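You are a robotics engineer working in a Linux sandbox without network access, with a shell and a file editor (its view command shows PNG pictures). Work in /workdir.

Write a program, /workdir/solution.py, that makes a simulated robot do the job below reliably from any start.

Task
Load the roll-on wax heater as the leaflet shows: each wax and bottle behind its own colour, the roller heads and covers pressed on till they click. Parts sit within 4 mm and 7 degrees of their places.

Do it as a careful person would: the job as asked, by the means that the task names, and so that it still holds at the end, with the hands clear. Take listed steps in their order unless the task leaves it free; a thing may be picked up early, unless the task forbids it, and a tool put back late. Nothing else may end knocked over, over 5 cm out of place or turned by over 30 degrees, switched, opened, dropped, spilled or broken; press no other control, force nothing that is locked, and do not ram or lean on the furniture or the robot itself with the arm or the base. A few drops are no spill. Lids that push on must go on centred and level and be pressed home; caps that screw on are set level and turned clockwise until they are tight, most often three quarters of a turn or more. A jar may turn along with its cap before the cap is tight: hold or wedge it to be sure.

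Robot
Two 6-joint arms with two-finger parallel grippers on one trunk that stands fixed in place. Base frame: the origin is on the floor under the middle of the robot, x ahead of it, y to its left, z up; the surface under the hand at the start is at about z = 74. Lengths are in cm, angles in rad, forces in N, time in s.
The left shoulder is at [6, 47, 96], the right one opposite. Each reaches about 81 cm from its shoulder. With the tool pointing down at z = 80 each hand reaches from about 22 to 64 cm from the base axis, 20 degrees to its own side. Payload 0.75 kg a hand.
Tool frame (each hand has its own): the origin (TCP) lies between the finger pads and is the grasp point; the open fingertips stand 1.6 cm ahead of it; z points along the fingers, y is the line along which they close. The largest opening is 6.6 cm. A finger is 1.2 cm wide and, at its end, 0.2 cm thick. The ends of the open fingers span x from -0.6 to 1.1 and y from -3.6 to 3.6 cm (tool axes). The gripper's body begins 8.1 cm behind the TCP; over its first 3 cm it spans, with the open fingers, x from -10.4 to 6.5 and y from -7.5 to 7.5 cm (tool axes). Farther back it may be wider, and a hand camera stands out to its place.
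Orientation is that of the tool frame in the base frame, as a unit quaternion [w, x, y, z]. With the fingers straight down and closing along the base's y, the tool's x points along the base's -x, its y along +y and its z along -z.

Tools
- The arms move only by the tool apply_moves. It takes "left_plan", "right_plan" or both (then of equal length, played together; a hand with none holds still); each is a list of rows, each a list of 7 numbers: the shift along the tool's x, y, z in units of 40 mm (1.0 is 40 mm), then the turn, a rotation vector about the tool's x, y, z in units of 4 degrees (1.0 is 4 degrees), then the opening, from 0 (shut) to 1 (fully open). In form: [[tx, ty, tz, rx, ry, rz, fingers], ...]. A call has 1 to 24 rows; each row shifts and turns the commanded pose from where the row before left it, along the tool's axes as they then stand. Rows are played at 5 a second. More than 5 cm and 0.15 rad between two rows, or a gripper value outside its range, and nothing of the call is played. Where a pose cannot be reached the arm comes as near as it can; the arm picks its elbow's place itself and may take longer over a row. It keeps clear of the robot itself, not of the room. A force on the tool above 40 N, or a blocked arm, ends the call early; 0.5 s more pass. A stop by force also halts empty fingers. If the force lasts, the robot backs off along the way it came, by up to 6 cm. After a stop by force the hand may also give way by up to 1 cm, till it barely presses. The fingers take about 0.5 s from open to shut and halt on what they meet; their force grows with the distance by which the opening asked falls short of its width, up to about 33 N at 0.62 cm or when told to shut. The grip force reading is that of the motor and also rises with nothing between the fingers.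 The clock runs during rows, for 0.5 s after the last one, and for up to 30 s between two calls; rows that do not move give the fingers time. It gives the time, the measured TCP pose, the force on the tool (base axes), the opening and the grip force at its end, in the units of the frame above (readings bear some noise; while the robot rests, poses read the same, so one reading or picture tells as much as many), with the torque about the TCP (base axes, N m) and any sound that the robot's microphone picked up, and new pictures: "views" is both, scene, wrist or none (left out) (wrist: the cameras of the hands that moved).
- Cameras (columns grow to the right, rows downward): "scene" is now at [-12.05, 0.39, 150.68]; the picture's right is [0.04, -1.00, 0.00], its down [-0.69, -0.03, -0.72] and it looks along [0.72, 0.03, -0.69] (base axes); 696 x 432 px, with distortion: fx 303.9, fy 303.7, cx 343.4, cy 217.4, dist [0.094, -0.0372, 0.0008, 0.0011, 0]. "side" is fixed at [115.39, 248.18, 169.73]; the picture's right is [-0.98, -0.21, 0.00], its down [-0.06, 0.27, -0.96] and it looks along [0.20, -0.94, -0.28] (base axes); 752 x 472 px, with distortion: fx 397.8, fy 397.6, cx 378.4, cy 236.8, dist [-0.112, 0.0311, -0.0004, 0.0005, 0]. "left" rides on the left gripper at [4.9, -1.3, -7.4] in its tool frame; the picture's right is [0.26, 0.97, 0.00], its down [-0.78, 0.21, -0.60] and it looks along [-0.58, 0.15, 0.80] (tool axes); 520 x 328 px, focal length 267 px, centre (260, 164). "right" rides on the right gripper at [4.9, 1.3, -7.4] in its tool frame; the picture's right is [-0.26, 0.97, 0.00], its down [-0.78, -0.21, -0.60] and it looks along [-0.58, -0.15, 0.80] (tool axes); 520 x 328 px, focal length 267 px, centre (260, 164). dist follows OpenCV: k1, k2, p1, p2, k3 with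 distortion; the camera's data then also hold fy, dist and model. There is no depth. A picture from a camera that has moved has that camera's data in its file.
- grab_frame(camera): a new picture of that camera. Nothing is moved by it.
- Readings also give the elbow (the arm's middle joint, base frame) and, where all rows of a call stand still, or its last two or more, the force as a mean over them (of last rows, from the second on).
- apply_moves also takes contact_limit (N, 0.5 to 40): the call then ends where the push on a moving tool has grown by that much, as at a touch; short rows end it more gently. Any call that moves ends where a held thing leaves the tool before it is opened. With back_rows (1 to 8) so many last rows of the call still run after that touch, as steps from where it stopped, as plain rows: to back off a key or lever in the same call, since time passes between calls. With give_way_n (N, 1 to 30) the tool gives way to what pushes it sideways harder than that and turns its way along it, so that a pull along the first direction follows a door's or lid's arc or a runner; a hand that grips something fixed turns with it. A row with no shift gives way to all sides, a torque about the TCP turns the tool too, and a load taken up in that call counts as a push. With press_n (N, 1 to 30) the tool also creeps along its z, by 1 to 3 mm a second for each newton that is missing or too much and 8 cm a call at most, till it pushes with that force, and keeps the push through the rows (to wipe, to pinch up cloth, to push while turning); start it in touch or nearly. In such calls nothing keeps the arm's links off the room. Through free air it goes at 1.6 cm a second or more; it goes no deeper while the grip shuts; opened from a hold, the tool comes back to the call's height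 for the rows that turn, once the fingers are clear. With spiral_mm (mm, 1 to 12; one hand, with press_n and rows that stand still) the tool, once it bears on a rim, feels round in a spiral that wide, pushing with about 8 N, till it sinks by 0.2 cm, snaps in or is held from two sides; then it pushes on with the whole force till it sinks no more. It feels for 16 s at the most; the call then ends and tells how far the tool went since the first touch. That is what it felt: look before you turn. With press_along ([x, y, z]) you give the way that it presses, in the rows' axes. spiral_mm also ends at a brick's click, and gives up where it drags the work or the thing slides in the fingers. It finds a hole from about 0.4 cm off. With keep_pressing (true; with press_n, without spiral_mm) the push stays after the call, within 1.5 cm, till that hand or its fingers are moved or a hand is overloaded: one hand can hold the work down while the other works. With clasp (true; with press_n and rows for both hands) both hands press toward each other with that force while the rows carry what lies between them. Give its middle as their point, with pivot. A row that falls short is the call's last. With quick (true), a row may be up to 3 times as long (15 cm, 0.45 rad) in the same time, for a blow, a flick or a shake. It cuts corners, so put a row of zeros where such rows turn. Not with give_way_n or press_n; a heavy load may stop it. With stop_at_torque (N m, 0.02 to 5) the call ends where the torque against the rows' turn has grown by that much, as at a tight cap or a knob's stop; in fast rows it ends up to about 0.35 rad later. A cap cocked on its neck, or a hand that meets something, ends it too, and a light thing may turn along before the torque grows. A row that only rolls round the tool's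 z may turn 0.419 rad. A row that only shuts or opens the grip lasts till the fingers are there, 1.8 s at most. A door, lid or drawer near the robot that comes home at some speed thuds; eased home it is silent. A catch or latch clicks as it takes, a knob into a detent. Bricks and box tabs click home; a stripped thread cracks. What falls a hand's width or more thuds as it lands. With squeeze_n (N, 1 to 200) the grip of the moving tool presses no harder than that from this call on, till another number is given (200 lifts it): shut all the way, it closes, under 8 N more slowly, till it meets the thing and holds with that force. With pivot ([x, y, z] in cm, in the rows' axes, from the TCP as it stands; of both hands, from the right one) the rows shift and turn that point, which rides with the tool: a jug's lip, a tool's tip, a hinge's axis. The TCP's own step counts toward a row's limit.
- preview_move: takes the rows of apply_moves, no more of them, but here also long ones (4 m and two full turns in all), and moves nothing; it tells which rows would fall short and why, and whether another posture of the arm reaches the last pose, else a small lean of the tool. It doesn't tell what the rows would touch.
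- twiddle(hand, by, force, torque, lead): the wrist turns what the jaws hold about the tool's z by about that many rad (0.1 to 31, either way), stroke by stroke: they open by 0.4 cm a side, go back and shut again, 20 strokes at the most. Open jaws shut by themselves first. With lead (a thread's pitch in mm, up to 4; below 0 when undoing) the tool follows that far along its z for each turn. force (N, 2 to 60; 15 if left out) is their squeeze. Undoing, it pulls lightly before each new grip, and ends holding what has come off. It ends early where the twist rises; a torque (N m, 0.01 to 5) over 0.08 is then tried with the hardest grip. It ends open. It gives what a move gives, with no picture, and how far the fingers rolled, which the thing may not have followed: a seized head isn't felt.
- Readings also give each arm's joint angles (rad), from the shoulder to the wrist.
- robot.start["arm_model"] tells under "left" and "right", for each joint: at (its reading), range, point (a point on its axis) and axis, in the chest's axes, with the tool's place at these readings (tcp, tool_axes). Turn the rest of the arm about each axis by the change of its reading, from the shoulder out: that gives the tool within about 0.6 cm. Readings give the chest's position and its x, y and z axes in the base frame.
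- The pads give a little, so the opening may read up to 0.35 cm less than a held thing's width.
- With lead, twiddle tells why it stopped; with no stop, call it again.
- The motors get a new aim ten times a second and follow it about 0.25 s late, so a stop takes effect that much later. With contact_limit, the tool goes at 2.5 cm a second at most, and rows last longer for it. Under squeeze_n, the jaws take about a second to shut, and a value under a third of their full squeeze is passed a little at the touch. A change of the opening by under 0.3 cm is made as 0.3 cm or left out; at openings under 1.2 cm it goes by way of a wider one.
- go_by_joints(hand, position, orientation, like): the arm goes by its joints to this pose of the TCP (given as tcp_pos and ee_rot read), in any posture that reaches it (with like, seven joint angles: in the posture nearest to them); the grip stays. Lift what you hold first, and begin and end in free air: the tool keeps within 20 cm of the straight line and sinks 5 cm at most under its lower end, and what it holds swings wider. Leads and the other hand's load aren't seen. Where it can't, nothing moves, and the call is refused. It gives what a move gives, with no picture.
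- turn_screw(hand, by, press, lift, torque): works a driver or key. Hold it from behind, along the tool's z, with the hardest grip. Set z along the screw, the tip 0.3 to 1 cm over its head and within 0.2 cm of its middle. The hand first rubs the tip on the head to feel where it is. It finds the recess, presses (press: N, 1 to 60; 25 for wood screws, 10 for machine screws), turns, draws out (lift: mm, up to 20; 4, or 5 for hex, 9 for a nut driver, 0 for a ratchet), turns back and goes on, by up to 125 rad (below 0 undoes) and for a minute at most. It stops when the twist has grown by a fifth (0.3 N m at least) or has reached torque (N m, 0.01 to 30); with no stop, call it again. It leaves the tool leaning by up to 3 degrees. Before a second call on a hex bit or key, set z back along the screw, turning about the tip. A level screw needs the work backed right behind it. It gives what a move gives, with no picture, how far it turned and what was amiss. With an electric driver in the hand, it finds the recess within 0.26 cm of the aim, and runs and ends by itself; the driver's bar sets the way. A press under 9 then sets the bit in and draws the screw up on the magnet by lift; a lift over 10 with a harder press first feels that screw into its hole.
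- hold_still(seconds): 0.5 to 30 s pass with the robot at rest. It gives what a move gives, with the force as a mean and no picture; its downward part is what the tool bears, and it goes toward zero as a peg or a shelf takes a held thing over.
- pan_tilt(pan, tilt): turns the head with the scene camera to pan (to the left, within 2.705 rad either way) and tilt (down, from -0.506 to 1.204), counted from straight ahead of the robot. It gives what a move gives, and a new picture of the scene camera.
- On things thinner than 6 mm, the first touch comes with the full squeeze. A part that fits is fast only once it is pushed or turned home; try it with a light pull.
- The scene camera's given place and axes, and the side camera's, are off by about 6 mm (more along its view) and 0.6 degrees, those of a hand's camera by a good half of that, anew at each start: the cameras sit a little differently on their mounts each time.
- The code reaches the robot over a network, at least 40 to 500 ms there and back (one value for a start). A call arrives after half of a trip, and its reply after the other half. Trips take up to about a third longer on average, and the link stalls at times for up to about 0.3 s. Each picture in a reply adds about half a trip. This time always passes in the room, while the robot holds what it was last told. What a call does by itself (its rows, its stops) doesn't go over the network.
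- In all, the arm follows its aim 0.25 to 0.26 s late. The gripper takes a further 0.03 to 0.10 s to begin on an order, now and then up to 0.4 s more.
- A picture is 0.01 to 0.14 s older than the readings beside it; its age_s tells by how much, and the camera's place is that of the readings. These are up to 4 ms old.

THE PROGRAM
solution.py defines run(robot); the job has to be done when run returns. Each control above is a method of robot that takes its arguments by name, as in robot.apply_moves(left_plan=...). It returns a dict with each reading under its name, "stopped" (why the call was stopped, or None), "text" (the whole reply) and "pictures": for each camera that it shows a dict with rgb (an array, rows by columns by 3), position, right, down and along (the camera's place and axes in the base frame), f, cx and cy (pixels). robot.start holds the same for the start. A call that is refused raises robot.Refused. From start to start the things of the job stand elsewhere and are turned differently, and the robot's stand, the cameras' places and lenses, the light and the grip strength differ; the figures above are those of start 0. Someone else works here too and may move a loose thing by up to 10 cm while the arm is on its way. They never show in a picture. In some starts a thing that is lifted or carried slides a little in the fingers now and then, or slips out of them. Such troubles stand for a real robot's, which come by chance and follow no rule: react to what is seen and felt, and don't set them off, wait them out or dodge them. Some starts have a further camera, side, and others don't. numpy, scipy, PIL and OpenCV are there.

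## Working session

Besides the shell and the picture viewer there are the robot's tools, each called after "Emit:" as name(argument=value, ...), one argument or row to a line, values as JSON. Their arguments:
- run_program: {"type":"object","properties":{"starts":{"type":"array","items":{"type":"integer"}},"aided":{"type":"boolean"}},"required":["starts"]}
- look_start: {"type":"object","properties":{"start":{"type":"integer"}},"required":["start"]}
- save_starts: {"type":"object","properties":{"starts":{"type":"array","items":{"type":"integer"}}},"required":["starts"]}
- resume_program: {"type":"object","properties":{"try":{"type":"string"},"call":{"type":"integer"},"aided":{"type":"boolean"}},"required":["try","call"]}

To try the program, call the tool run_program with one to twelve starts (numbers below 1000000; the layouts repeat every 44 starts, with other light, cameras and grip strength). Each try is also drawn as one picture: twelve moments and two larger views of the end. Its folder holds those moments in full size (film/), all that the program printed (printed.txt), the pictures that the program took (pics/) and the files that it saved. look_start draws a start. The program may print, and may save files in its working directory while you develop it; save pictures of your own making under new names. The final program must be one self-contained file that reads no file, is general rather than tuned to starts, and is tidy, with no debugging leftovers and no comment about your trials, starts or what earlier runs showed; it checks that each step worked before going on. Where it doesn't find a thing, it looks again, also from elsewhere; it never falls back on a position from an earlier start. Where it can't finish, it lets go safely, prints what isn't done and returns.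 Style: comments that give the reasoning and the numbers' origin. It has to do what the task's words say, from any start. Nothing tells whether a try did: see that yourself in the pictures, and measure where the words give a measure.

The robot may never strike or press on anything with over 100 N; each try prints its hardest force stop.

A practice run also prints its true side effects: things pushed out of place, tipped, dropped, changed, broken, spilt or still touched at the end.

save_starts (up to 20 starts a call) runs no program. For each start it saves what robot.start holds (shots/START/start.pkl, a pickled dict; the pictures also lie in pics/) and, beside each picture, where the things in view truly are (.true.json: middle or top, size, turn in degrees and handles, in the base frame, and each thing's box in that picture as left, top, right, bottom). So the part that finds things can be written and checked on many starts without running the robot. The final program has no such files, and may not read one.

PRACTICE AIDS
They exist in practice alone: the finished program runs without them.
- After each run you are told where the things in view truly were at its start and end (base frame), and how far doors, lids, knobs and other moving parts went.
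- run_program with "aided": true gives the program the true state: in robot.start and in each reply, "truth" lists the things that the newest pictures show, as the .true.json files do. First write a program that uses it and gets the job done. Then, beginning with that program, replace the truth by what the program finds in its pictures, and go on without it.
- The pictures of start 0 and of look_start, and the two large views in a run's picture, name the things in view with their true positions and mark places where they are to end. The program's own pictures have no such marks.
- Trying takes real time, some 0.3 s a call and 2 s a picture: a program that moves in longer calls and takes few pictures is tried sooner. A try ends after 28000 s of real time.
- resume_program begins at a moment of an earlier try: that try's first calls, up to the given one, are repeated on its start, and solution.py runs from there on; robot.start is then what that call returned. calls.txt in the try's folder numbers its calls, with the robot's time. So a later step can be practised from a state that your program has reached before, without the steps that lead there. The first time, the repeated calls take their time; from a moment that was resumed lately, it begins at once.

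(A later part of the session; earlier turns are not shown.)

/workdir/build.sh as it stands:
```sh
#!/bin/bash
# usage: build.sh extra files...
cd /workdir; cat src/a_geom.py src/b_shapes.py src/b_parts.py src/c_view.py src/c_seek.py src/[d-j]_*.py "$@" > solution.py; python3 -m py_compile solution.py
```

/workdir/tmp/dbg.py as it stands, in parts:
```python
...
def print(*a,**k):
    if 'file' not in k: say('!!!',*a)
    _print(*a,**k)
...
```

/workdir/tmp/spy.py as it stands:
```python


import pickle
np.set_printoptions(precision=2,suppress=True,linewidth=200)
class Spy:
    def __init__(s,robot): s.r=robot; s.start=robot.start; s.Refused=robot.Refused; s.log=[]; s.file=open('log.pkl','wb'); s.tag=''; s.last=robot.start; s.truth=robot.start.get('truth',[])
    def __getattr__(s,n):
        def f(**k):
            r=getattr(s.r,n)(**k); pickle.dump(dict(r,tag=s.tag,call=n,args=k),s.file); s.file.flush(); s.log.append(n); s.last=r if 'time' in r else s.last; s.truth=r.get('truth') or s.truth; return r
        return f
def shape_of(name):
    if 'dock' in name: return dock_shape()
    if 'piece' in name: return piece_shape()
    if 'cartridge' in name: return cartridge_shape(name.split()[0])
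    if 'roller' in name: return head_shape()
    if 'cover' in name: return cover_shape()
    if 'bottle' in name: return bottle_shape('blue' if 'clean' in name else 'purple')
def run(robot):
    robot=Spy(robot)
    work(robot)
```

```bash
cd /workdir; cat src/a_geom.py src/b_shapes.py
```

```text
import copy
import itertools
import re
from collections import Counter
from contextlib import contextmanager, suppress
from functools import cached_property, lru_cache, partial

import cv2
import numpy as np
from scipy.spatial.transform import Rotation

# ---------------------------------------------------------------- geometry
# Lengths are cm and angles degrees unless a name or comment says otherwise.
EX, EY, EZ = np.eye(3)


def unit(v):
    return v / np.maximum(np.linalg.norm(v, axis=-1, keepdims=True), 1e-12)


def turn(axis, degrees):
    return Rotation.from_rotvec(np.radians(degrees) * unit(np.asarray(axis, float))).as_matrix()


def rotvec(R):
    return Rotation.from_matrix(R).as_rotvec()


def wrap(degrees, period=360.0):
    return (degrees + period / 2) % period - period / 2


class Pose:
    """A rigid placement: rotation matrix R and position p."""

    def __init__(self, p=(0, 0, 0), R=np.eye(3)):
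        self.p, self.R = np.array(p, float), np.array(R, float)

    def __mul__(self, other):
        return Pose(self.p + self.R @ other.p, self.R @ other.R)

    def inverse(self):
        return Pose(-self.R.T @ self.p, self.R.T)

    def carry(self, points):
        return np.asarray(points, float) @ self.R.T + self.p

    def shifted(self, shift):
        return Pose(self.p + shift, self.R)

    def moved(self, twist):
        """Turned about its own origin by twist[:3] (rad), shifted by twist[3:]; base axes."""
        return Pose(self.p + twist[3:], Rotation.from_rotvec(twist[:3]).as_matrix() @ self.R)

    def twist_from(self, other):
        return np.r_[rotvec(self.R @ other.R.T), self.p - other.p]

    @property
    def yaw(self):
        return np.degrees(np.arctan2(self.R[1, 0], self.R[0, 0]))

    @property
    def lean(self):
        return np.degrees(np.arccos(np.clip(self.R[2, 2], -1, 1)))


def standing(x, y, z, yaw):
    return Pose((x, y, z), turn(EZ, yaw))


def sigmas(lean, yaw, across, height):
    """Standard deviations of a twist from those of lean, yaw (degrees), place and height."""
    return np.r_[np.radians([lean, lean, yaw]), across, across, height]


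# ------------------------------------------------------------------ shapes
COLOURS = ("blue", "honey", "rose", "aloe", "purple", "pale", "dull", "lilac", "mauve")


class Shape:
    """What a thing shows to a camera: its edges, and the convex blocks that hide what is behind.

    The origin is the middle of the foot, x runs along the length and z is up. Each edge sample
    has a direction and a contrast: +1 where the side given by `side` is the brighter one, -1
    where it is the darker one, 0 where that depends on light and background."""

    def __init__(self, size, clear=False, hand=False, spacing=0.6, falls=((EX, 90), (EY, 90))):
        self.samples, self.blocks, self.rods, self.spots = [], [], [], []
        self.size, self.clear, self.hand, self.spacing = np.array(size, float), clear, hand, spacing
        self.round = size[0] == size[1]
        # The attitudes in which it can rest: standing, and turned over as `falls` tells.
        self.rests = [np.eye(3)] + [turn(*fall) for fall in falls]

    def line(self, a, b, side=(0, 0, 0), contrast=0, weight=1.0, margin=0.25):
        a, b = np.array(a, float), np.array(b, float)
        length = np.linalg.norm(b - a)
        count = max(1, int(round((length - 2 * margin) / self.spacing)))
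        for s in margin + (np.arange(count) + 0.5) / count * (length - 2 * margin):
            self.samples.append(np.r_[a + (b - a) * s / length, (b - a) / length, side, contrast, weight])

    def rectangle(self, size, z, at=(0, 0), **edge):
        corners = [np.array([at[0] + i * size[0] / 2, at[1] + j * size[1] / 2, z])
                   for i, j in ((-1, -1), (1, -1), (1, 1), (-1, 1))]
        for a, b in zip(corners, corners[1:] + corners[:1]):
            self.line(a, b, side=np.cross(EZ, unit(b - a)), **edge)

    def uprights(self, size, low, high, at=(0, 0), **edge):
        for i in (-1, 1):
            for j in (-1, 1):
                x, y = at[0] + i * size[0] / 2, at[1] + j * size[1] / 2
                self.line((x, y, low), (x, y, high), **edge)

    def circle(self, radius, z, at=(0, 0), side=None, contrast=0, weight=1.0):
        for a in np.linspace(0, 2 * np.pi, int(2 * np.pi * radius / self.spacing), endpoint=False):
            out = np.array([np.cos(a), np.sin(a), 0])
            self.samples.append(np.r_[(*at, z) + radius * out, np.cross(EZ, out), side or -out, contrast, weight])

    def block(self, size, low, high, at=(0, 0)):
        self.blocks.append((at[0], at[1], size[0] / 2, size[1] / 2, low, high, False))

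    def rod(self, a, b, radius):
        self.rods.append((np.array(a, float), np.array(b, float), radius))

    def cylinder(self, radius, low, high, at=(0, 0)):
        self.rod((*at, low), (*at, high), radius)
        self.blocks.append((at[0], at[1], radius, radius, low, high, True))

    def paint(self, colour, xs, ys, zs):
        """Marks a grid of points on the surface as having this colour."""
        self.spots += [(x, y, z, COLOURS.index(colour)) for x in xs for y in ys for z in zs]

    def box(self, size, low, high, at=(0, 0), **edge):
        self.block(size, low, high, at)
        self.rectangle(size, low, at, **edge)
        self.rectangle(size, high, at, **edge)
        self.uprights(size, low, high, at, **edge)

    def walls(self, outer, inner, low, high, at=(0, 0)):
        for s in (-1, 1):
            self.block(((outer[0] - inner[0]) / 2, outer[1]), low, high,
                       (at[0] + s * (outer[0] + inner[0]) / 4, at[1]))
            self.block((outer[0], (outer[1] - inner[1]) / 2), low, high,
                       (at[0], at[1] + s * (outer[1] + inner[1]) / 4))

    def include(self, other, at):
        self.samples += list(other.samples + np.r_[at, np.zeros(8)])
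        self.blocks += list(other.blocks + (at[0], at[1], 0, 0, at[2], at[2], 0))
        self.spots += list(other.spots + (*at, 0))
        self.rods += [(a + at, b + at, radius) for a, b, radius in other.rods]

    def finish(self):
        self.samples = np.array(self.samples, float).reshape(-1, 11)
        self.blocks = np.array(self.blocks, float).reshape(-1, 7)
        self.spots = np.array(self.spots, float).reshape(-1, 4)
        return self

    @cached_property
    def hull(self):
        """Points along the edges of the blocks, at most 1.5 cm apart."""
        points = []
        for x, y, half_x, half_y, low, high, is_round in self.blocks:
            half = np.array([half_x, half_y, (high - low) / 2])
            lattice = np.array(list(itertools.product(*(np.linspace(-1, 1, 2 + int(h / 0.75)) for h in half))))
            lattice = lattice[(np.abs(lattice) == 1).sum(1) >= 2]
            if is_round:
                lattice[:, :2] = unit(lattice[:, :2])
            points.append(lattice * half + (x, y, (low + high) / 2))
        return np.vstack(points)

    def resting(self, R, place):
        """The pose in this attitude with the middle over `place` and the lowest point level with it."""
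        x, y, _ = R[:, 2] * self.size[2] / 2
        return Pose(place - np.array([x, y, (self.hull @ R[2]).min()]), R)

    def distance(self, points):
        """From the nearest of these points (own axes) to the nearest block."""
        b = self.blocks
        flat = np.abs(points[:, None, :2] - b[:, :2])
        level = np.where(b[:, 6], np.maximum(np.linalg.norm(flat, axis=2) - b[:, 2], 0),
                         np.linalg.norm(np.maximum(flat - b[:, 2:4], 0), axis=2))
        height = np.maximum(np.maximum(b[:, 4] - points[:, 2:], points[:, 2:] - b[:, 5]), 0)
        return np.hypot(level, height).min()

    def edges(self, eye):
        """The edge samples, with the outlines of round parts as seen from `eye` (own axes)."""
        rows = [self.samples]
        for a, b, radius in self.rods:
            axis = unit(b - a)
            towards = eye - a - axis * (axis @ (eye - a))
            cos = min(radius / max(np.linalg.norm(towards), 1e-6), 1)
            steps = np.arange(0.4, np.linalg.norm(b - a) - 0.3, self.spacing)[:, None]
            for s in (-1, 1):
                out = cos * unit(towards) + s * np.sqrt(1 - cos ** 2) * np.cross(axis, unit(towards))
                rows.append(np.c_[a + radius * out + steps * axis,
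                                  np.tile(np.r_[axis, -out, 0, 1], (len(steps), 1))])
        return np.vstack(rows)

    def hides(self, eye, points):
        """Which points lie behind a block as seen from `eye` (all in own axes).

        The blocks count 0.3 mm smaller, so that a point on a near edge is not hidden by them."""
        hidden = np.zeros(len(points), bool)
        if not len(self.blocks) or not len(points):
            return hidden
        b = self.blocks
        ray = points - eye
        ray = np.where(np.abs(ray) < 1e-9, 1e-9, ray)[:, None]
        low = np.c_[b[:, :2] - b[:, 2:4], b[:, 4]] + 0.03
        high = np.c_[b[:, :2] + b[:, 2:4], b[:, 5]] - 0.03
        t0, t1 = (low - eye) / ray, (high - eye) / ray
        enter, leave = np.minimum(t0, t1).max(2), np.maximum(t0, t1).min(2)
        for k in np.flatnonzero(b[:, 6]):
            d, o = ray[:, 0, :2], eye[:2] - b[k, :2]
            a, mid = (d * d).sum(1), -d @ o
            square = mid ** 2 - a * (o @ o - (b[k, 2] - 0.03) ** 2)
            root = np.sqrt(np.maximum(square, 0))
            enter[:, k] = np.maximum(enter[:, k], (mid - root) / a)
            leave[:, k] = np.where(square > 0, np.minimum(leave[:, k], (mid + root) / a), -1)
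        return ((enter < leave) & (enter < 1) & (leave > 0)).any(1)
```

```bash
cd /workdir; ./build.sh; wc solution.py
```

```text
  2168  14051 111989 solution.py
```

Emit:
run_program(
  starts=[1,12],
)

```text
start 1: the program ran to its end; ended at 1246 s after 442 calls; force stops 0; side effects: none; picture: runs/027_start1/film.png
truly, at the start (base frame, cm): wax heater dock middle [49.6, -5.2, 75.7], turned 80.0 degrees; wax hand piece middle [49.7, 32.1, 78.7], turned -96.0 degrees; honey wax cartridge middle [58.0, -44.0, 79.7], turned -85.0 degrees; wax hand piece middle [56.6, 31.9, 78.7], turned -93.0 degrees; rose wax cartridge middle [64.9, -44.0, 79.7], turned -89.0 degrees; wax hand piece middle [63.5, 31.7, 78.7], turned -90.0 degrees; aloe wax cartridge middle [51.1, -44.0, 79.7], turned -93.0 degrees; wax cleanser bottle middle [42.8, 32.6, 79.2], turned -102.0 degrees; wax oil bottle middle [44.2, -44.3, 79.2], turned -80.0 degrees; roller head middle [44.2, -33.3, 75.8], turned -95.0 degrees; heater cover middle [42.5, 21.6, 77.4], turned -88.0 degrees; roller head middle [51.1, -33.3, 75.8], turned -89.0 degrees; heater cover middle [49.4, 21.4, 77.4], turned -93.0 degrees; roller head middle [58.0, -33.3, 75.8], turned -83.0 degrees; heater cover middle [56.3, 21.2, 77.4], turned -98.0 degrees; wax tray middle [54.5, -38.5, 74.6], turned -90.0 degrees
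truly, at the end (base frame, cm): wax heater dock middle [28.4, 0.4, 75.7], turned -90.0 degrees; wax hand piece middle [29.2, 8.4, 79.6], turned -90.0 degrees; honey wax cartridge middle [29.2, 8.4, 81.2], turned -90.0 degrees; wax hand piece middle [29.2, 0.4, 79.6], turned -90.0 degrees; rose wax cartridge middle [29.1, 0.3, 81.2], turned -90.0 degrees; wax hand piece middle [29.3, -7.7, 79.6], turned -90.0 degrees; aloe wax cartridge middle [29.2, -7.7, 81.2], turned -90.0 degrees; wax cleanser bottle middle [29.2, 15.0, 80.2], turned -3.0 degrees; wax oil bottle middle [29.3, -14.2, 80.2], turned -179.0 degrees; roller head middle [29.2, -7.7, 87.2], turned -90.0 degrees; heater cover middle [29.3, -7.7, 86.2], turned -90.0 degrees; roller head middle [29.1, 0.3, 87.1], turned -90.0 degrees; heater cover middle [29.2, 0.4, 86.2], turned -89.0 degrees; roller head middle [29.2, 8.4, 87.1], turned 91.0 degrees; heater cover middle [29.2, 8.4, 86.2], turned -89.0 degrees; wax tray middle [54.5, -38.5, 74.6], turned -90.0 degrees
The wax heater is loaded.

start 12: the program ran to its end; ended at 1546 s after 511 calls; force stops 0; side effects: none; picture: runs/027_start12/film.png
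truly, at the start (base frame, cm): wax heater dock middle [51.3, -7.0, 75.7], turned -21.0 degrees; wax hand piece middle [51.1, 31.7, 78.7], turned -94.0 degrees; honey wax cartridge middle [55.1, -44.1, 79.7], turned -91.0 degrees; wax hand piece middle [58.0, 31.7, 78.7], turned -91.0 degrees; rose wax cartridge middle [62.0, -44.8, 79.7], turned -95.0 degrees; wax hand piece middle [64.9, 31.7, 78.7], turned -88.0 degrees; aloe wax cartridge middle [48.2, -43.4, 79.7], turned -99.0 degrees; wax cleanser bottle middle [44.2, 32.0, 79.2], turned -100.0 degrees; wax oil bottle middle [41.3, -42.9, 79.2], turned -86.0 degrees; roller head middle [42.5, -32.0, 75.8], turned -101.0 degrees; heater cover middle [44.2, 21.0, 77.4], turned -86.0 degrees; roller head middle [49.4, -32.7, 75.8], turned -95.0 degrees; heater cover middle [51.1, 21.0, 77.4], turned -91.0 degrees; roller head middle [56.2, -33.5, 75.8], turned -89.0 degrees; heater cover middle [58.0, 21.0, 77.4], turned -96.0 degrees; heater tray middle [54.5, 26.5, 74.6], turned -90.0 degrees
truly, at the end (base frame, cm): wax heater dock middle [27.0, 0.7, 75.7], turned -91.0 degrees; wax hand piece middle [28.0, 8.6, 79.6], turned 89.0 degrees; honey wax cartridge middle [28.0, 8.6, 81.2], turned 89.0 degrees; wax hand piece middle [27.9, 0.7, 79.6], turned 89.0 degrees; rose wax cartridge middle [27.9, 0.6, 81.2], turned -91.0 degrees; wax hand piece middle [27.7, -7.3, 79.6], turned -90.0 degrees; aloe wax cartridge middle [27.8, -7.3, 81.2], turned -90.0 degrees; wax cleanser bottle middle [28.0, 15.4, 80.2], turned 4.0 degrees; wax oil bottle middle [27.7, -13.9, 80.2], turned 157.0 degrees; roller head middle [27.8, -7.3, 87.1], turned -90.0 degrees; heater cover middle [27.7, -7.3, 86.2], turned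 -90.0 degrees; roller head middle [27.9, 0.6, 87.1], turned -92.0 degrees; heater cover middle [27.9, 0.7, 86.2], turned -91.0 degrees; roller head middle [28.0, 8.7, 87.2], turned 89.0 degrees; heater cover middle [28.0, 8.6, 86.2], turned -90.0 degrees; wax tray middle [52.2, -38.3, 74.6], turned -96.0 degrees
honey hand piece: the part has left the fingers (opening 3.1 cm)
The wax heater is loaded.
```

View /workdir/runs/027_start12/film.png

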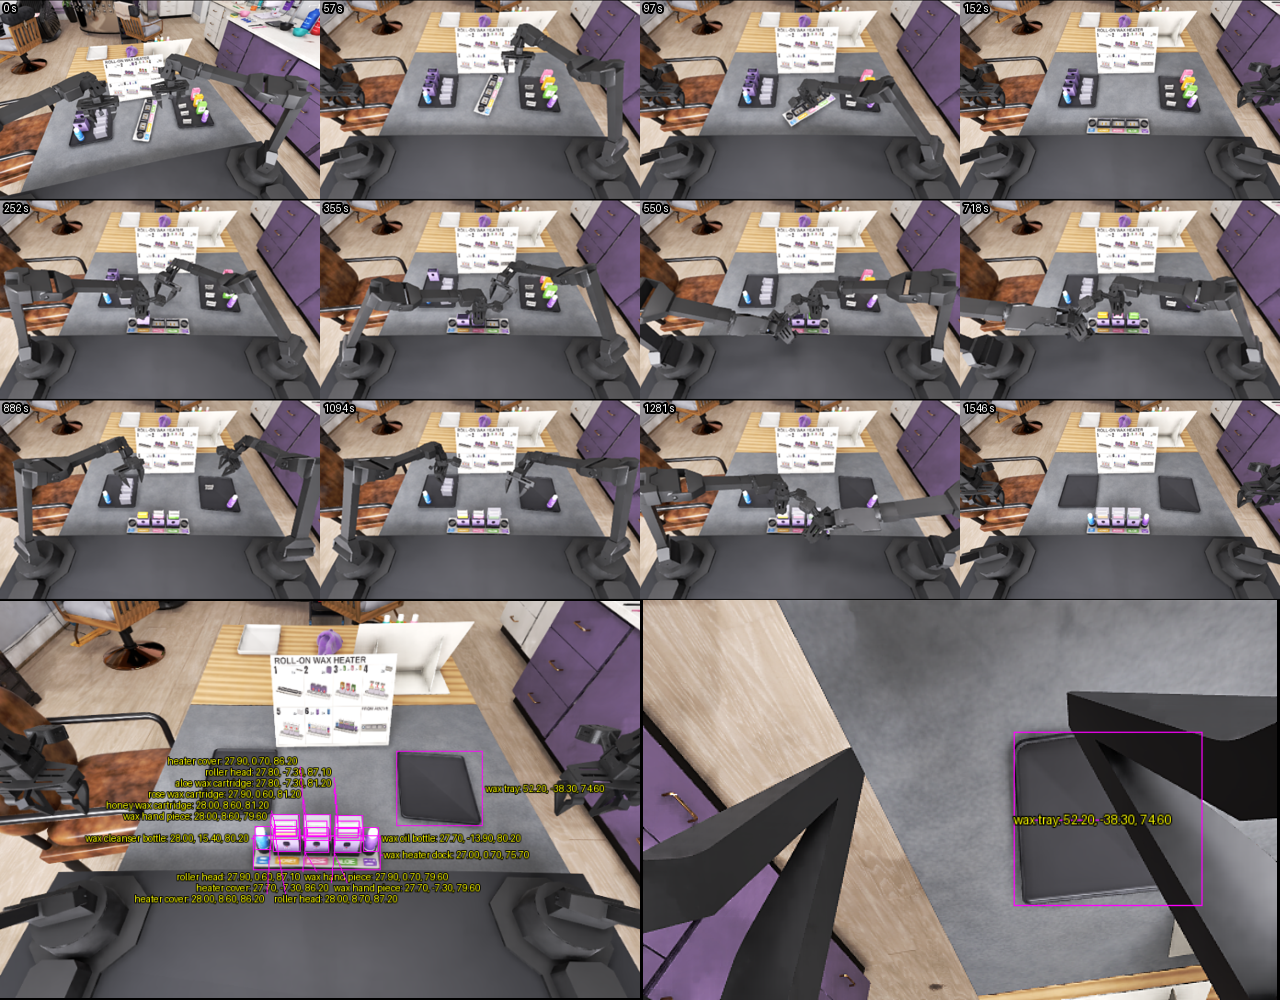

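```bash
cd /workdir; cat runs/027_start12/printed.txt; ls runs/027_start12; ls runs/027_start12/film; cp solution.py tmp/solution_027.py
```

```text
honey hand piece: the part has left the fingers (opening 3.1 cm)
The wax heater is loaded.
calls.txt
film
film.png
pics
printed.txt
solution.py
00_0s.png
01_57s.png
02_97s.png
03_152s.png
04_252s.png
05_355s.png
06_550s.png
07_718s.png
08_886s.png
09_1094s.png
10_1281s.png
11_1546s.png
```

```bash
cd /workdir; ls runs/027_start12/pics | grep png | tail -12 | tr '\n' ' '; ls tmp/*.png tmp/*.jpg 2>/dev/null | head -30; python3 - <<'E'
import cv2,glob,numpy as np
fs=sorted(glob.glob('/workdir/runs/027_start12/pics/*.png'))
a=[cv2.resize(cv2.imread(f)[::-1,::-1],None,fx=1.2,fy=1.2,interpolation=cv2.INTER_CUBIC) for f in (fs[-1],fs[-2])]
im=cv2.imread('/workdir/runs/027_start12/film/11_1546s.png'); print(im.shape)
h,w=im.shape[:2]
b=cv2.resize(im[int(.11*h):int(.38*h),int(.41*w):int(.63*w)],(624,480),interpolation=cv2.INTER_CUBIC)
c=cv2.resize(im[int(.48*h):int(.70*h),int(.37*w):int(.62*w)],(624,480),interpolation=cv2.INTER_CUBIC)
cv2.imwrite('/workdir/tmp/a.png',np.vstack([np.hstack(a),np.hstack([b,c])]))
E
```

```text
524_right.png 529_right.png 537_right.png 539_right.png 541_right.png 542_right.png 543_right.png 550_left.png 552_left.png 558_left.png 565_left.png 567_left.png tmp/a.jpg
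tmp/a.png
tmp/b.png
tmp/m.png
(400, 640, 3)
```

View /workdir/tmp/a.png

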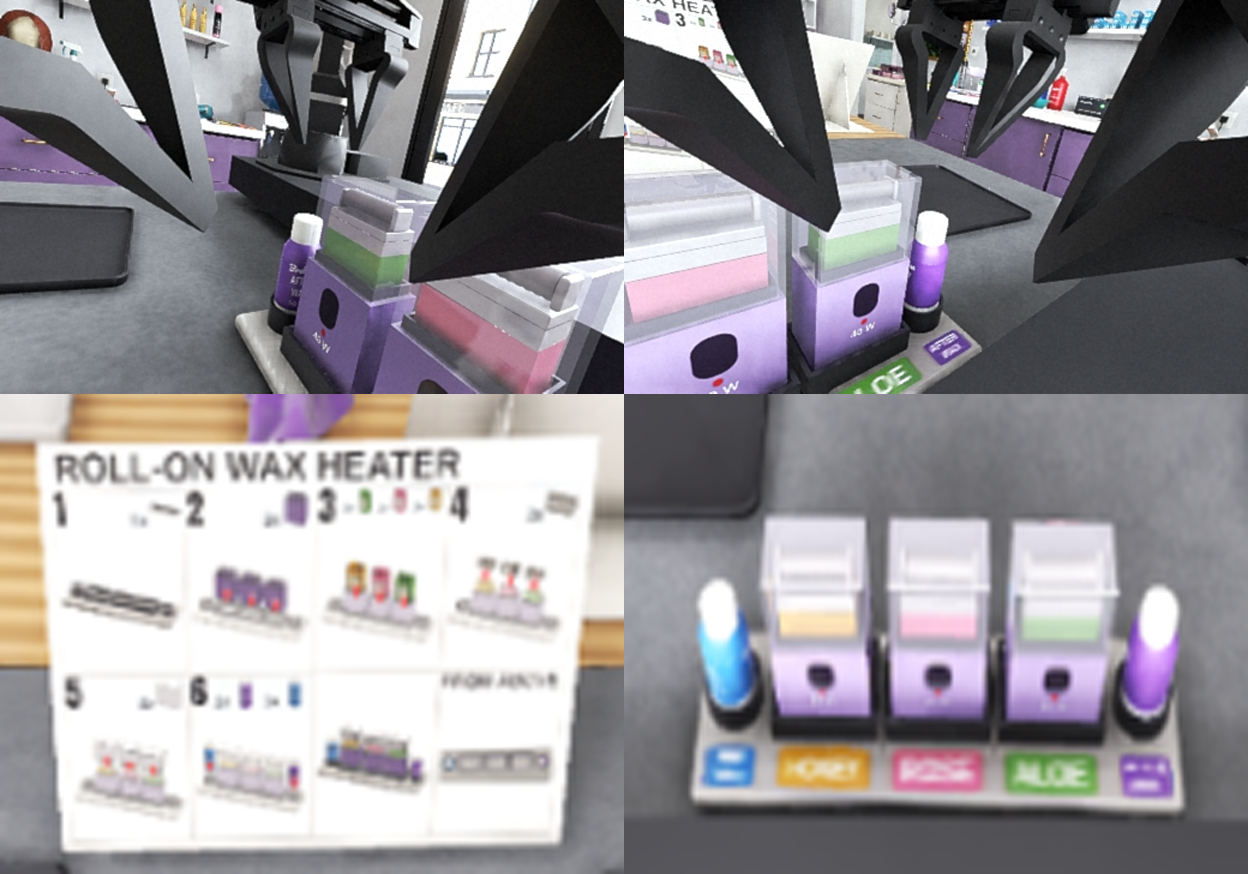

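```bash
cd /workdir; echo 'NSEATS=14; STOP=False' > tmp/x5.py; ./build.sh tmp/spy.py tmp/dbg.py tmp/x5.py; df -h /workdir | tail -1
```

```text
/dev/vda        252G  8.0G   74G  10% /
```

Emit:
run_program(
  starts=[20,21,22,23,24,25,26,27,28,29,30,31],
  aided=true,
)

```text
start 20: the simulator could not run this start; take another

start 21: the program ran to its end; ended at 1343 s after 467 calls; force stops 0; side effects: none; picture: runs/028_start21/film.png
truly, at the start (base frame, cm): wax heater dock middle [50.5, 4.4, 75.7], turned 74.0 degrees; wax hand piece middle [51.1, 41.7, 78.7], turned -94.0 degrees; honey wax cartridge middle [56.4, -33.6, 79.7], turned -84.0 degrees; wax hand piece middle [58.0, 41.7, 78.7], turned -91.0 degrees; rose wax cartridge middle [63.3, -33.5, 79.7], turned -88.0 degrees; wax hand piece middle [64.9, 41.7, 78.7], turned -88.0 degrees; aloe wax cartridge middle [49.5, -33.6, 79.7], turned -92.0 degrees; wax cleanser bottle middle [44.2, 42.0, 79.2], turned -100.0 degrees; wax oil bottle middle [42.6, -34.0, 79.2], turned -79.0 degrees; roller head middle [42.5, -23.0, 75.8], turned -94.0 degrees; heater cover middle [44.2, 31.0, 77.4], turned -86.0 degrees; roller head middle [49.4, -22.9, 75.8], turned -88.0 degrees; heater cover middle [51.1, 31.0, 77.4], turned -91.0 degrees; roller head middle [56.3, -22.9, 75.8], turned -82.0 degrees; heater cover middle [58.0, 31.0, 77.4], turned -96.0 degrees; wax tray middle [52.8, -28.1, 74.6], turned -89.0 degrees
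truly, at the end (base frame, cm): wax heater dock middle [27.5, 1.1, 75.7], turned -90.0 degrees; wax hand piece middle [28.3, 9.0, 79.6], turned 90.0 degrees; honey wax cartridge middle [28.4, 9.0, 81.2], turned 90.0 degrees; wax hand piece middle [28.3, 1.1, 79.6], turned 90.0 degrees; rose wax cartridge middle [28.3, 1.1, 81.3], turned -90.0 degrees; wax hand piece middle [28.2, -6.9, 79.6], turned 90.0 degrees; aloe wax cartridge middle [28.2, -6.9, 81.2], turned -90.0 degrees; wax cleanser bottle middle [28.3, 15.8, 80.2], turned -7.0 degrees; wax oil bottle middle [28.1, -13.6, 80.2], turned -171.0 degrees; roller head middle [28.2, -6.9, 87.1], turned -91.0 degrees; heater cover middle [28.2, -6.9, 86.2], turned -90.0 degrees; roller head middle [28.4, 1.2, 87.2], turned -90.0 degrees; heater cover middle [28.3, 1.1, 86.2], turned -90.0 degrees; roller head middle [28.3, 9.0, 87.2], turned 91.0 degrees; heater cover middle [28.3, 9.0, 86.2], turned -90.0 degrees; heater tray middle [54.5, 36.5, 74.6], turned -90.0 degrees
the left arm: stopped in row 18 (left hand): the held thing left the tool
honey roller head: a part is no longer where it was
not done: []

start 22: the program ran to its end; ended at 1237 s after 460 calls; force stops 0; side effects: none; picture: runs/028_start22/film.png
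truly, at the start (base frame, cm): wax heater dock middle [50.1, 3.7, 75.7], turned 130.0 degrees; wax hand piece middle [51.1, 41.7, 78.7], turned -94.0 degrees; honey wax cartridge middle [55.7, -34.1, 79.7], turned -91.0 degrees; wax hand piece middle [58.0, 41.7, 78.7], turned -91.0 degrees; rose wax cartridge middle [62.5, -34.9, 79.7], turned -95.0 degrees; wax hand piece middle [64.9, 41.7, 78.7], turned -88.0 degrees; aloe wax cartridge middle [48.8, -33.3, 79.7], turned -99.0 degrees; wax cleanser bottle middle [44.2, 42.0, 79.2], turned -100.0 degrees; wax oil bottle middle [41.9, -32.9, 79.2], turned -86.0 degrees; roller head middle [43.1, -21.9, 75.8], turned -101.0 degrees; heater cover middle [44.2, 31.0, 77.4], turned -86.0 degrees; roller head middle [50.0, -22.7, 75.8], turned -95.0 degrees; heater cover middle [51.1, 31.0, 77.4], turned -91.0 degrees; roller head middle [56.8, -23.5, 75.8], turned -89.0 degrees; heater cover middle [58.0, 31.0, 77.4], turned -96.0 degrees; heater tray middle [54.5, 36.5, 74.6], turned -90.0 degrees
truly, at the end (base frame, cm): wax heater dock middle [28.1, 0.1, 75.7], turned -91.0 degrees; wax hand piece middle [29.1, 8.0, 79.6], turned 89.0 degrees; honey wax cartridge middle [29.1, 8.0, 81.2], turned 89.0 degrees; wax hand piece middle [28.9, 0.1, 79.6], turned -92.0 degrees; rose wax cartridge middle [28.8, 0.1, 81.2], turned -92.0 degrees; wax hand piece middle [28.8, -8.0, 79.6], turned -91.0 degrees; aloe wax cartridge middle [28.8, -8.0, 81.2], turned -91.0 degrees; wax cleanser bottle middle [29.2, 14.7, 80.2], turned -12.0 degrees; wax oil bottle middle [28.5, -14.6, 80.2], turned -26.0 degrees; roller head middle [28.8, -8.0, 87.1], turned -92.0 degrees; heater cover middle [28.8, -8.0, 86.2], turned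 -92.0 degrees; roller head middle [28.8, 0.1, 87.1], turned -92.0 degrees; heater cover middle [28.9, 0.1, 86.2], turned -92.0 degrees; roller head middle [29.1, 8.0, 87.2], turned -91.0 degrees; heater cover middle [29.1, 8.0, 86.2], turned -91.0 degrees; heater tray middle [54.5, 36.5, 74.6], turned -90.0 degrees
aloe hand piece: a part is no longer where it was
not done: []

start 23: the simulator could not run this start; take another

start 24: the program ran to its end; ended at 1373 s after 474 calls; force stops 0; side effects: none; picture: runs/028_start24/film.png
truly, at the start (base frame, cm): wax heater dock middle [50.5, -6.4, 75.7], turned -93.0 degrees; wax hand piece middle [49.7, 32.5, 78.7], turned -99.0 degrees; honey wax cartridge middle [58.0, -44.0, 79.7], turned -85.0 degrees; wax hand piece middle [56.6, 31.9, 78.7], turned -96.0 degrees; rose wax cartridge middle [64.9, -44.0, 79.7], turned -89.0 degrees; wax hand piece middle [63.4, 31.3, 78.7], turned -93.0 degrees; aloe wax cartridge middle [51.1, -44.0, 79.7], turned -93.0 degrees; wax cleanser bottle middle [42.8, 33.4, 79.2], turned -105.0 degrees; wax oil bottle middle [44.2, -44.3, 79.2], turned -80.0 degrees; roller head middle [44.2, -33.3, 75.8], turned -95.0 degrees; heater cover middle [41.9, 22.5, 77.4], turned -91.0 degrees; roller head middle [51.1, -33.3, 75.8], turned -89.0 degrees; heater cover middle [48.8, 21.9, 77.4], turned -96.0 degrees; roller head middle [58.0, -33.3, 75.8], turned -83.0 degrees; heater cover middle [55.6, 21.3, 77.4], turned -101.0 degrees; heater tray middle [52.6, 27.0, 74.6], turned -95.0 degrees
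truly, at the end (base frame, cm): wax heater dock middle [26.6, 0.2, 75.7], turned -93.0 degrees; wax hand piece middle [27.8, 8.1, 79.6], turned 87.0 degrees; honey wax cartridge middle [27.8, 8.0, 81.2], turned 87.0 degrees; wax hand piece middle [27.3, 0.1, 79.6], turned -93.0 degrees; rose wax cartridge middle [27.3, 0.1, 81.2], turned -93.0 degrees; wax hand piece middle [27.0, -7.9, 79.6], turned -93.0 degrees; aloe wax cartridge middle [27.0, -7.9, 81.2], turned -93.0 degrees; wax cleanser bottle middle [28.0, 14.8, 80.2], turned 6.0 degrees; wax oil bottle middle [26.7, -14.5, 80.2], turned 16.0 degrees; roller head middle [26.9, -7.8, 87.2], turned -94.0 degrees; heater cover middle [27.0, -7.9, 86.2], turned -94.0 degrees; roller head middle [27.3, 0.1, 87.1], turned -92.0 degrees; heater cover middle [27.3, 0.1, 86.2], turned -93.0 degrees; roller head middle [27.8, 8.1, 87.1], turned -92.0 degrees; heater cover middle [27.8, 8.1, 86.2], turned 87.0 degrees; wax tray middle [54.5, -38.5, 74.6], turned -90.0 degrees
the right arm: stopped in row 9 (right hand): the held thing left the tool
aloe roller head: a part is no longer where it was
not done: []

start 25: the program ran to its end; ended at 1335 s after 455 calls; force stops 0; side effects: none; picture: runs/028_start25/film.png
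truly, at the start (base frame, cm): wax heater dock middle [54.7, 3.6, 75.7], turned 164.0 degrees; wax hand piece middle [56.1, 36.7, 78.7], turned -94.0 degrees; honey wax cartridge middle [60.5, -39.1, 79.7], turned -88.0 degrees; wax hand piece middle [63.0, 36.7, 78.7], turned -91.0 degrees; rose wax cartridge middle [67.4, -39.5, 79.7], turned -92.0 degrees; wax hand piece middle [69.9, 36.7, 78.7], turned -88.0 degrees; aloe wax cartridge middle [53.6, -38.7, 79.7], turned -96.0 degrees; wax cleanser bottle middle [49.2, 37.0, 79.2], turned -100.0 degrees; wax oil bottle middle [46.7, -38.6, 79.2], turned -83.0 degrees; roller head middle [47.3, -27.6, 75.8], turned -98.0 degrees; heater cover middle [49.2, 26.0, 77.4], turned -86.0 degrees; roller head middle [54.2, -28.0, 75.8], turned -92.0 degrees; heater cover middle [56.1, 26.0, 77.4], turned -91.0 degrees; roller head middle [61.1, -28.4, 75.8], turned -86.0 degrees; heater cover middle [63.0, 26.0, 77.4], turned -96.0 degrees
truly, at the end (base frame, cm): wax heater dock middle [27.7, -0.5, 75.7], turned -89.0 degrees; wax hand piece middle [28.4, 7.6, 79.6], turned 91.0 degrees; honey wax cartridge middle [28.4, 7.5, 81.2], turned -90.0 degrees; wax hand piece middle [28.6, -0.4, 79.6], turned 91.0 degrees; rose wax cartridge middle [28.5, -0.4, 81.2], turned -89.0 degrees; wax hand piece middle [28.6, -8.4, 79.6], turned -89.0 degrees; aloe wax cartridge middle [28.6, -8.4, 81.2], turned -89.0 degrees; wax cleanser bottle middle [28.4, 14.2, 80.2], turned -8.0 degrees; wax oil bottle middle [28.6, -15.1, 80.2], turned -165.0 degrees; roller head middle [28.6, -8.4, 87.1], turned -89.0 degrees; heater cover middle [28.6, -8.4, 86.2], turned -89.0 degrees; roller head middle [28.5, -0.4, 87.1], turned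 -90.0 degrees; heater cover middle [91.6, 35.3, 75.9], turned 3.0 degrees; roller head middle [28.4, 7.5, 87.1], turned -90.0 degrees; heater cover middle [28.6, -0.4, 86.2], turned -89.0 degrees
rose roller head: a part is no longer where it was
rose cover: the left arm: stopped in row 8 (left hand): the held thing left the tool
honey cover: no such part is in sight and within reach
honey cover: no such part is in sight and within reach
not done: ['honey cover']

start 26: the simulator could not run this start; take another

start 27: the program ran to its end; ended at 1418 s after 473 calls; force stops 0; side effects: none; picture: runs/028_start27/film.png
truly, at the start (base frame, cm): wax heater dock middle [53.7, 2.2, 75.7], turned -54.0 degrees; wax hand piece middle [51.1, 41.7, 78.7], turned -94.0 degrees; honey wax cartridge middle [58.0, -34.0, 79.7], turned -85.0 degrees; wax hand piece middle [58.0, 41.7, 78.7], turned -91.0 degrees; rose wax cartridge middle [64.9, -34.0, 79.7], turned -89.0 degrees; wax hand piece middle [64.9, 41.7, 78.7], turned -88.0 degrees; aloe wax cartridge middle [51.1, -34.0, 79.7], turned -93.0 degrees; wax cleanser bottle middle [44.2, 42.0, 79.2], turned -100.0 degrees; wax oil bottle middle [44.2, -34.3, 79.2], turned -80.0 degrees; roller head middle [44.2, -23.3, 75.8], turned -95.0 degrees; heater cover middle [44.2, 31.0, 77.4], turned -86.0 degrees; roller head middle [51.1, -23.3, 75.8], turned -89.0 degrees; heater cover middle [51.1, 31.0, 77.4], turned -91.0 degrees; roller head middle [58.0, -23.3, 75.8], turned -83.0 degrees; heater cover middle [58.0, 31.0, 77.4], turned -96.0 degrees; wax tray middle [54.5, -28.5, 74.6], turned -90.0 degrees
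truly, at the end (base frame, cm): wax heater dock middle [27.4, 0.2, 75.7], turned -90.0 degrees; wax hand piece middle [28.2, 8.2, 79.6], turned 90.0 degrees; honey wax cartridge middle [28.2, 8.2, 81.2], turned -90.0 degrees; wax hand piece middle [28.3, 0.1, 79.6], turned -90.0 degrees; rose wax cartridge middle [28.3, 0.1, 81.2], turned -90.0 degrees; wax hand piece middle [28.3, -7.8, 79.6], turned -90.0 degrees; aloe wax cartridge middle [28.3, -7.8, 81.2], turned -90.0 degrees; wax cleanser bottle middle [28.1, 14.8, 80.2], turned -17.0 degrees; wax oil bottle middle [28.3, -14.4, 80.2], turned 27.0 degrees; roller head middle [28.4, -7.8, 87.1], turned -89.0 degrees; heater cover middle [28.3, -7.8, 86.2], turned -91.0 degrees; roller head middle [28.3, 0.1, 87.1], turned -90.0 degrees; heater cover middle [28.3, 0.1, 86.2], turned -90.0 degrees; roller head middle [28.2, 8.2, 87.1], turned -89.0 degrees; heater cover middle [28.2, 8.2, 86.2], turned -90.0 degrees; heater tray middle [54.5, 36.5, 74.6], turned -90.0 degrees
purple bottle: the held part is not to be seen
not done: []

start 28: the program ran to its end; ended at 1313 s after 455 calls; force stops 0; side effects: none; picture: runs/028_start28/film.png
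truly, at the start (base frame, cm): wax heater dock middle [53.2, -3.7, 75.7], turned 139.0 degrees; wax hand piece middle [51.1, 31.7, 78.7], turned -94.0 degrees; honey wax cartridge middle [58.0, -44.0, 79.7], turned -85.0 degrees; wax hand piece middle [58.0, 31.7, 78.7], turned -91.0 degrees; rose wax cartridge middle [64.9, -44.0, 79.7], turned -89.0 degrees; wax hand piece middle [64.9, 31.7, 78.7], turned -88.0 degrees; aloe wax cartridge middle [51.1, -44.0, 79.7], turned -93.0 degrees; wax cleanser bottle middle [44.2, 32.0, 79.2], turned -100.0 degrees; wax oil bottle middle [44.2, -44.3, 79.2], turned -80.0 degrees; roller head middle [44.2, -33.3, 75.8], turned -95.0 degrees; heater cover middle [44.2, 21.0, 77.4], turned -86.0 degrees; roller head middle [51.1, -33.3, 75.8], turned -89.0 degrees; heater cover middle [51.1, 21.0, 77.4], turned -91.0 degrees; roller head middle [58.0, -33.3, 75.8], turned -83.0 degrees; heater cover middle [58.0, 21.0, 77.4], turned -96.0 degrees; wax tray middle [54.5, -38.5, 74.6], turned -90.0 degrees
truly, at the end (base frame, cm): wax heater dock middle [28.1, -0.2, 75.7], turned -90.0 degrees; wax hand piece middle [29.0, 7.7, 79.6], turned -90.0 degrees; honey wax cartridge middle [29.0, 7.7, 81.2], turned -90.0 degrees; wax hand piece middle [28.9, -0.2, 79.6], turned -90.0 degrees; rose wax cartridge middle [28.9, -0.2, 81.2], turned -90.0 degrees; wax hand piece middle [28.9, -8.2, 79.6], turned -90.0 degrees; aloe wax cartridge middle [28.9, -8.3, 81.2], turned -90.0 degrees; wax cleanser bottle middle [28.9, 14.4, 80.2], turned 4.0 degrees; wax oil bottle middle [28.7, -14.8, 80.2], turned 153.0 degrees; roller head middle [28.9, -8.3, 87.1], turned -89.0 degrees; heater cover middle [28.9, -8.2, 86.2], turned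 -90.0 degrees; roller head middle [28.9, -0.2, 87.1], turned -90.0 degrees; heater cover middle [28.9, -0.2, 86.2], turned -91.0 degrees; roller head middle [29.0, 7.7, 87.1], turned -89.0 degrees; heater cover middle [29.0, 7.7, 86.2], turned -91.0 degrees; wax tray middle [54.5, -38.5, 74.6], turned -90.0 degrees
not done: []

start 29: the program ran to its end; ended at 1367 s after 453 calls; force stops 0; side effects: none; picture: runs/028_start29/film.png
truly, at the start (base frame, cm): wax heater dock middle [49.1, 3.4, 75.7], turned 142.0 degrees; wax hand piece middle [51.1, 41.7, 78.7], turned -94.0 degrees; honey wax cartridge middle [54.0, -33.8, 79.7], turned -82.0 degrees; wax hand piece middle [58.0, 41.7, 78.7], turned -91.0 degrees; rose wax cartridge middle [60.9, -33.5, 79.7], turned -86.0 degrees; wax hand piece middle [64.9, 41.7, 78.7], turned -88.0 degrees; aloe wax cartridge middle [47.1, -34.2, 79.7], turned -90.0 degrees; wax cleanser bottle middle [44.2, 42.0, 79.2], turned -100.0 degrees; wax oil bottle middle [40.3, -34.8, 79.2], turned -77.0 degrees; roller head middle [39.7, -23.8, 75.8], turned -92.0 degrees; heater cover middle [44.2, 31.0, 77.4], turned -86.0 degrees; roller head middle [46.6, -23.5, 75.8], turned -86.0 degrees; heater cover middle [51.1, 31.0, 77.4], turned -91.0 degrees; roller head middle [53.5, -23.1, 75.8], turned -80.0 degrees; heater cover middle [58.0, 31.0, 77.4], turned -96.0 degrees; heater tray middle [54.5, 36.5, 74.6], turned -90.0 degrees
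truly, at the end (base frame, cm): wax heater dock middle [27.5, 0.4, 75.7], turned -89.0 degrees; wax hand piece middle [28.1, 8.4, 79.6], turned 91.0 degrees; honey wax cartridge middle [28.2, 8.4, 81.2], turned 91.0 degrees; wax hand piece middle [28.4, 0.5, 79.6], turned 91.0 degrees; rose wax cartridge middle [28.4, 0.5, 81.2], turned -89.0 degrees; wax hand piece middle [28.5, -7.5, 79.6], turned 91.0 degrees; aloe wax cartridge middle [28.5, -7.5, 81.2], turned -89.0 degrees; wax cleanser bottle middle [27.9, 15.1, 80.2], turned -11.0 degrees; wax oil bottle middle [28.7, -14.2, 80.2], turned -170.0 degrees; roller head middle [28.6, -7.4, 87.2], turned -90.0 degrees; heater cover middle [28.5, -7.5, 86.2], turned -89.0 degrees; roller head middle [28.4, 0.5, 87.1], turned -89.0 degrees; heater cover middle [28.4, 0.5, 86.2], turned -88.0 degrees; roller head middle [28.2, 8.4, 87.1], turned 92.0 degrees; heater cover middle [28.1, 8.4, 86.2], turned -89.0 degrees; heater tray middle [54.5, 36.5, 74.6], turned -90.0 degrees
not done: []

start 30: the program ran to its end; ended at 3031 s after 872 calls; force stops 0; side effects: none; picture: runs/028_start30/film.png
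truly, at the start (base frame, cm): wax heater dock middle [53.3, 0.8, 75.7], turned -140.0 degrees; wax hand piece middle [56.1, 36.7, 78.7], turned -94.0 degrees; honey wax cartridge middle [57.2, -38.7, 79.7], turned -94.0 degrees; wax hand piece middle [63.0, 36.7, 78.7], turned -91.0 degrees; rose wax cartridge middle [64.0, -39.8, 79.7], turned -98.0 degrees; wax hand piece middle [69.9, 36.7, 78.7], turned -88.0 degrees; aloe wax cartridge middle [50.4, -37.6, 79.7], turned -102.0 degrees; wax cleanser bottle middle [49.2, 37.0, 79.2], turned -100.0 degrees; wax oil bottle middle [43.5, -36.8, 79.2], turned -89.0 degrees; roller head middle [45.3, -25.9, 75.8], turned -104.0 degrees; heater cover middle [49.2, 26.0, 77.4], turned -86.0 degrees; roller head middle [52.1, -27.0, 75.8], turned -98.0 degrees; heater cover middle [56.1, 26.0, 77.4], turned -91.0 degrees; roller head middle [58.9, -28.1, 75.8], turned -92.0 degrees; heater cover middle [63.0, 26.0, 77.4], turned -96.0 degrees; wax tray middle [54.6, -32.7, 74.6], turned -99.0 degrees
truly, at the end (base frame, cm): wax heater dock middle [29.3, -0.8, 75.7], turned -93.0 degrees; wax hand piece middle [30.4, 7.2, 79.6], turned -93.0 degrees; honey wax cartridge middle [30.5, 7.2, 81.2], turned 87.0 degrees; wax hand piece middle [30.0, -0.8, 79.6], turned -93.0 degrees; rose wax cartridge middle [64.0, -39.8, 79.7], turned -98.0 degrees; wax hand piece middle [29.7, -8.9, 79.6], turned -93.0 degrees; aloe wax cartridge middle [29.7, -8.9, 81.2], turned -93.0 degrees; wax cleanser bottle middle [30.8, 13.8, 80.2], turned -14.0 degrees; wax oil bottle middle [29.3, -15.4, 80.2], turned -173.0 degrees; roller head middle [29.8, -8.8, 87.1], turned -93.0 degrees; heater cover middle [29.7, -8.9, 86.2],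 turned -94.0 degrees; roller head middle [30.5, 7.2, 87.2], turned 87.0 degrees; heater cover middle [30.4, 7.2, 86.2], turned 88.0 degrees; roller head middle [58.9, -28.1, 75.8], turned -92.0 degrees; heater cover middle [63.0, 26.0, 77.4], turned -96.0 degrees; wax tray middle [54.6, -32.7, 74.6], turned -99.0 degrees
the right arm: out of reach
rose hand piece: the hand piece does not sit as it should
rose hand piece: a part is no longer where it was
rose hand piece: the left arm: stopped in row 2 (left hand): the force on the tool changed by as much as was asked
rose hand piece: the left arm: stopped in row 2 (left hand): the force on the tool changed by as much as was asked
rose hand piece: the left arm: stopped in row 2 (left hand): the force on the tool changed by as much as was asked
rose hand piece: a part is no longer where it was
rose hand piece: the left arm: stopped in row 2 (left hand): the force on the tool changed by as much as was asked
aloe hand piece: a part is no longer where it was
aloe cover: the cover does not go in
aloe cover: a pose is beyond the left arm's reach
aloe cover: a pose is beyond the left arm's reach
rose hand piece: no such part is in sight and within reach
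not done: ['rose hand piece', 'rose cartridge', 'rose roller head', 'rose cover']

start 31: the program ran to its end; ended at 1395 s after 493 calls; force stops 0; side effects: none; picture: runs/028_start31/film.png
truly, at the start (base frame, cm): wax heater dock middle [56.0, 3.8, 75.7], turned -85.0 degrees; wax hand piece middle [56.6, 41.9, 78.7], turned -96.0 degrees; honey wax cartridge middle [63.0, -34.0, 79.7], turned -85.0 degrees; wax hand piece middle [63.5, 41.7, 78.7], turned -93.0 degrees; rose wax cartridge middle [69.9, -34.0, 79.7], turned -89.0 degrees; wax hand piece middle [70.4, 41.4, 78.7], turned -90.0 degrees; aloe wax cartridge middle [56.1, -34.0, 79.7], turned -93.0 degrees; wax cleanser bottle middle [49.7, 42.4, 79.2], turned -102.0 degrees; wax oil bottle middle [49.2, -34.3, 79.2], turned -80.0 degrees; roller head middle [49.2, -23.3, 75.8], turned -95.0 degrees; heater cover middle [49.4, 31.4, 77.4], turned -88.0 degrees; roller head middle [56.1, -23.3, 75.8], turned -89.0 degrees; heater cover middle [56.3, 31.2, 77.4], turned -93.0 degrees; roller head middle [63.0, -23.3, 75.8], turned -83.0 degrees; heater cover middle [63.2, 31.0, 77.4], turned -98.0 degrees; heater tray middle [59.8, 36.6, 74.6], turned -92.0 degrees
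truly, at the end (base frame, cm): wax heater dock middle [27.7, 0.7, 75.7], turned -90.0 degrees; wax hand piece middle [28.4, 8.7, 79.6], turned 90.0 degrees; honey wax cartridge middle [28.4, 8.6, 81.2], turned -90.0 degrees; wax hand piece middle [28.5, 0.6, 79.6], turned 90.0 degrees; rose wax cartridge middle [28.6, 0.6, 81.2], turned -90.0 degrees; wax hand piece middle [28.5, -7.3, 79.6], turned 90.0 degrees; aloe wax cartridge middle [28.6, -7.4, 81.2], turned -90.0 degrees; wax cleanser bottle middle [28.4, 15.3, 80.2], turned -4.0 degrees; wax oil bottle middle [28.5, -14.0, 80.2], turned 157.0 degrees; roller head middle [28.6, -7.4, 87.2], turned -90.0 degrees; heater cover middle [28.5, -7.3, 86.2], turned -90.0 degrees; roller head middle [28.6, 0.6, 87.1], turned -91.0 degrees; heater cover middle [28.5, 0.6, 86.2], turned -90.0 degrees; roller head middle [28.4, 8.6, 87.2], turned -90.0 degrees; heater cover middle [28.4, 8.7, 86.2], turned -90.0 degrees
not done: []
```

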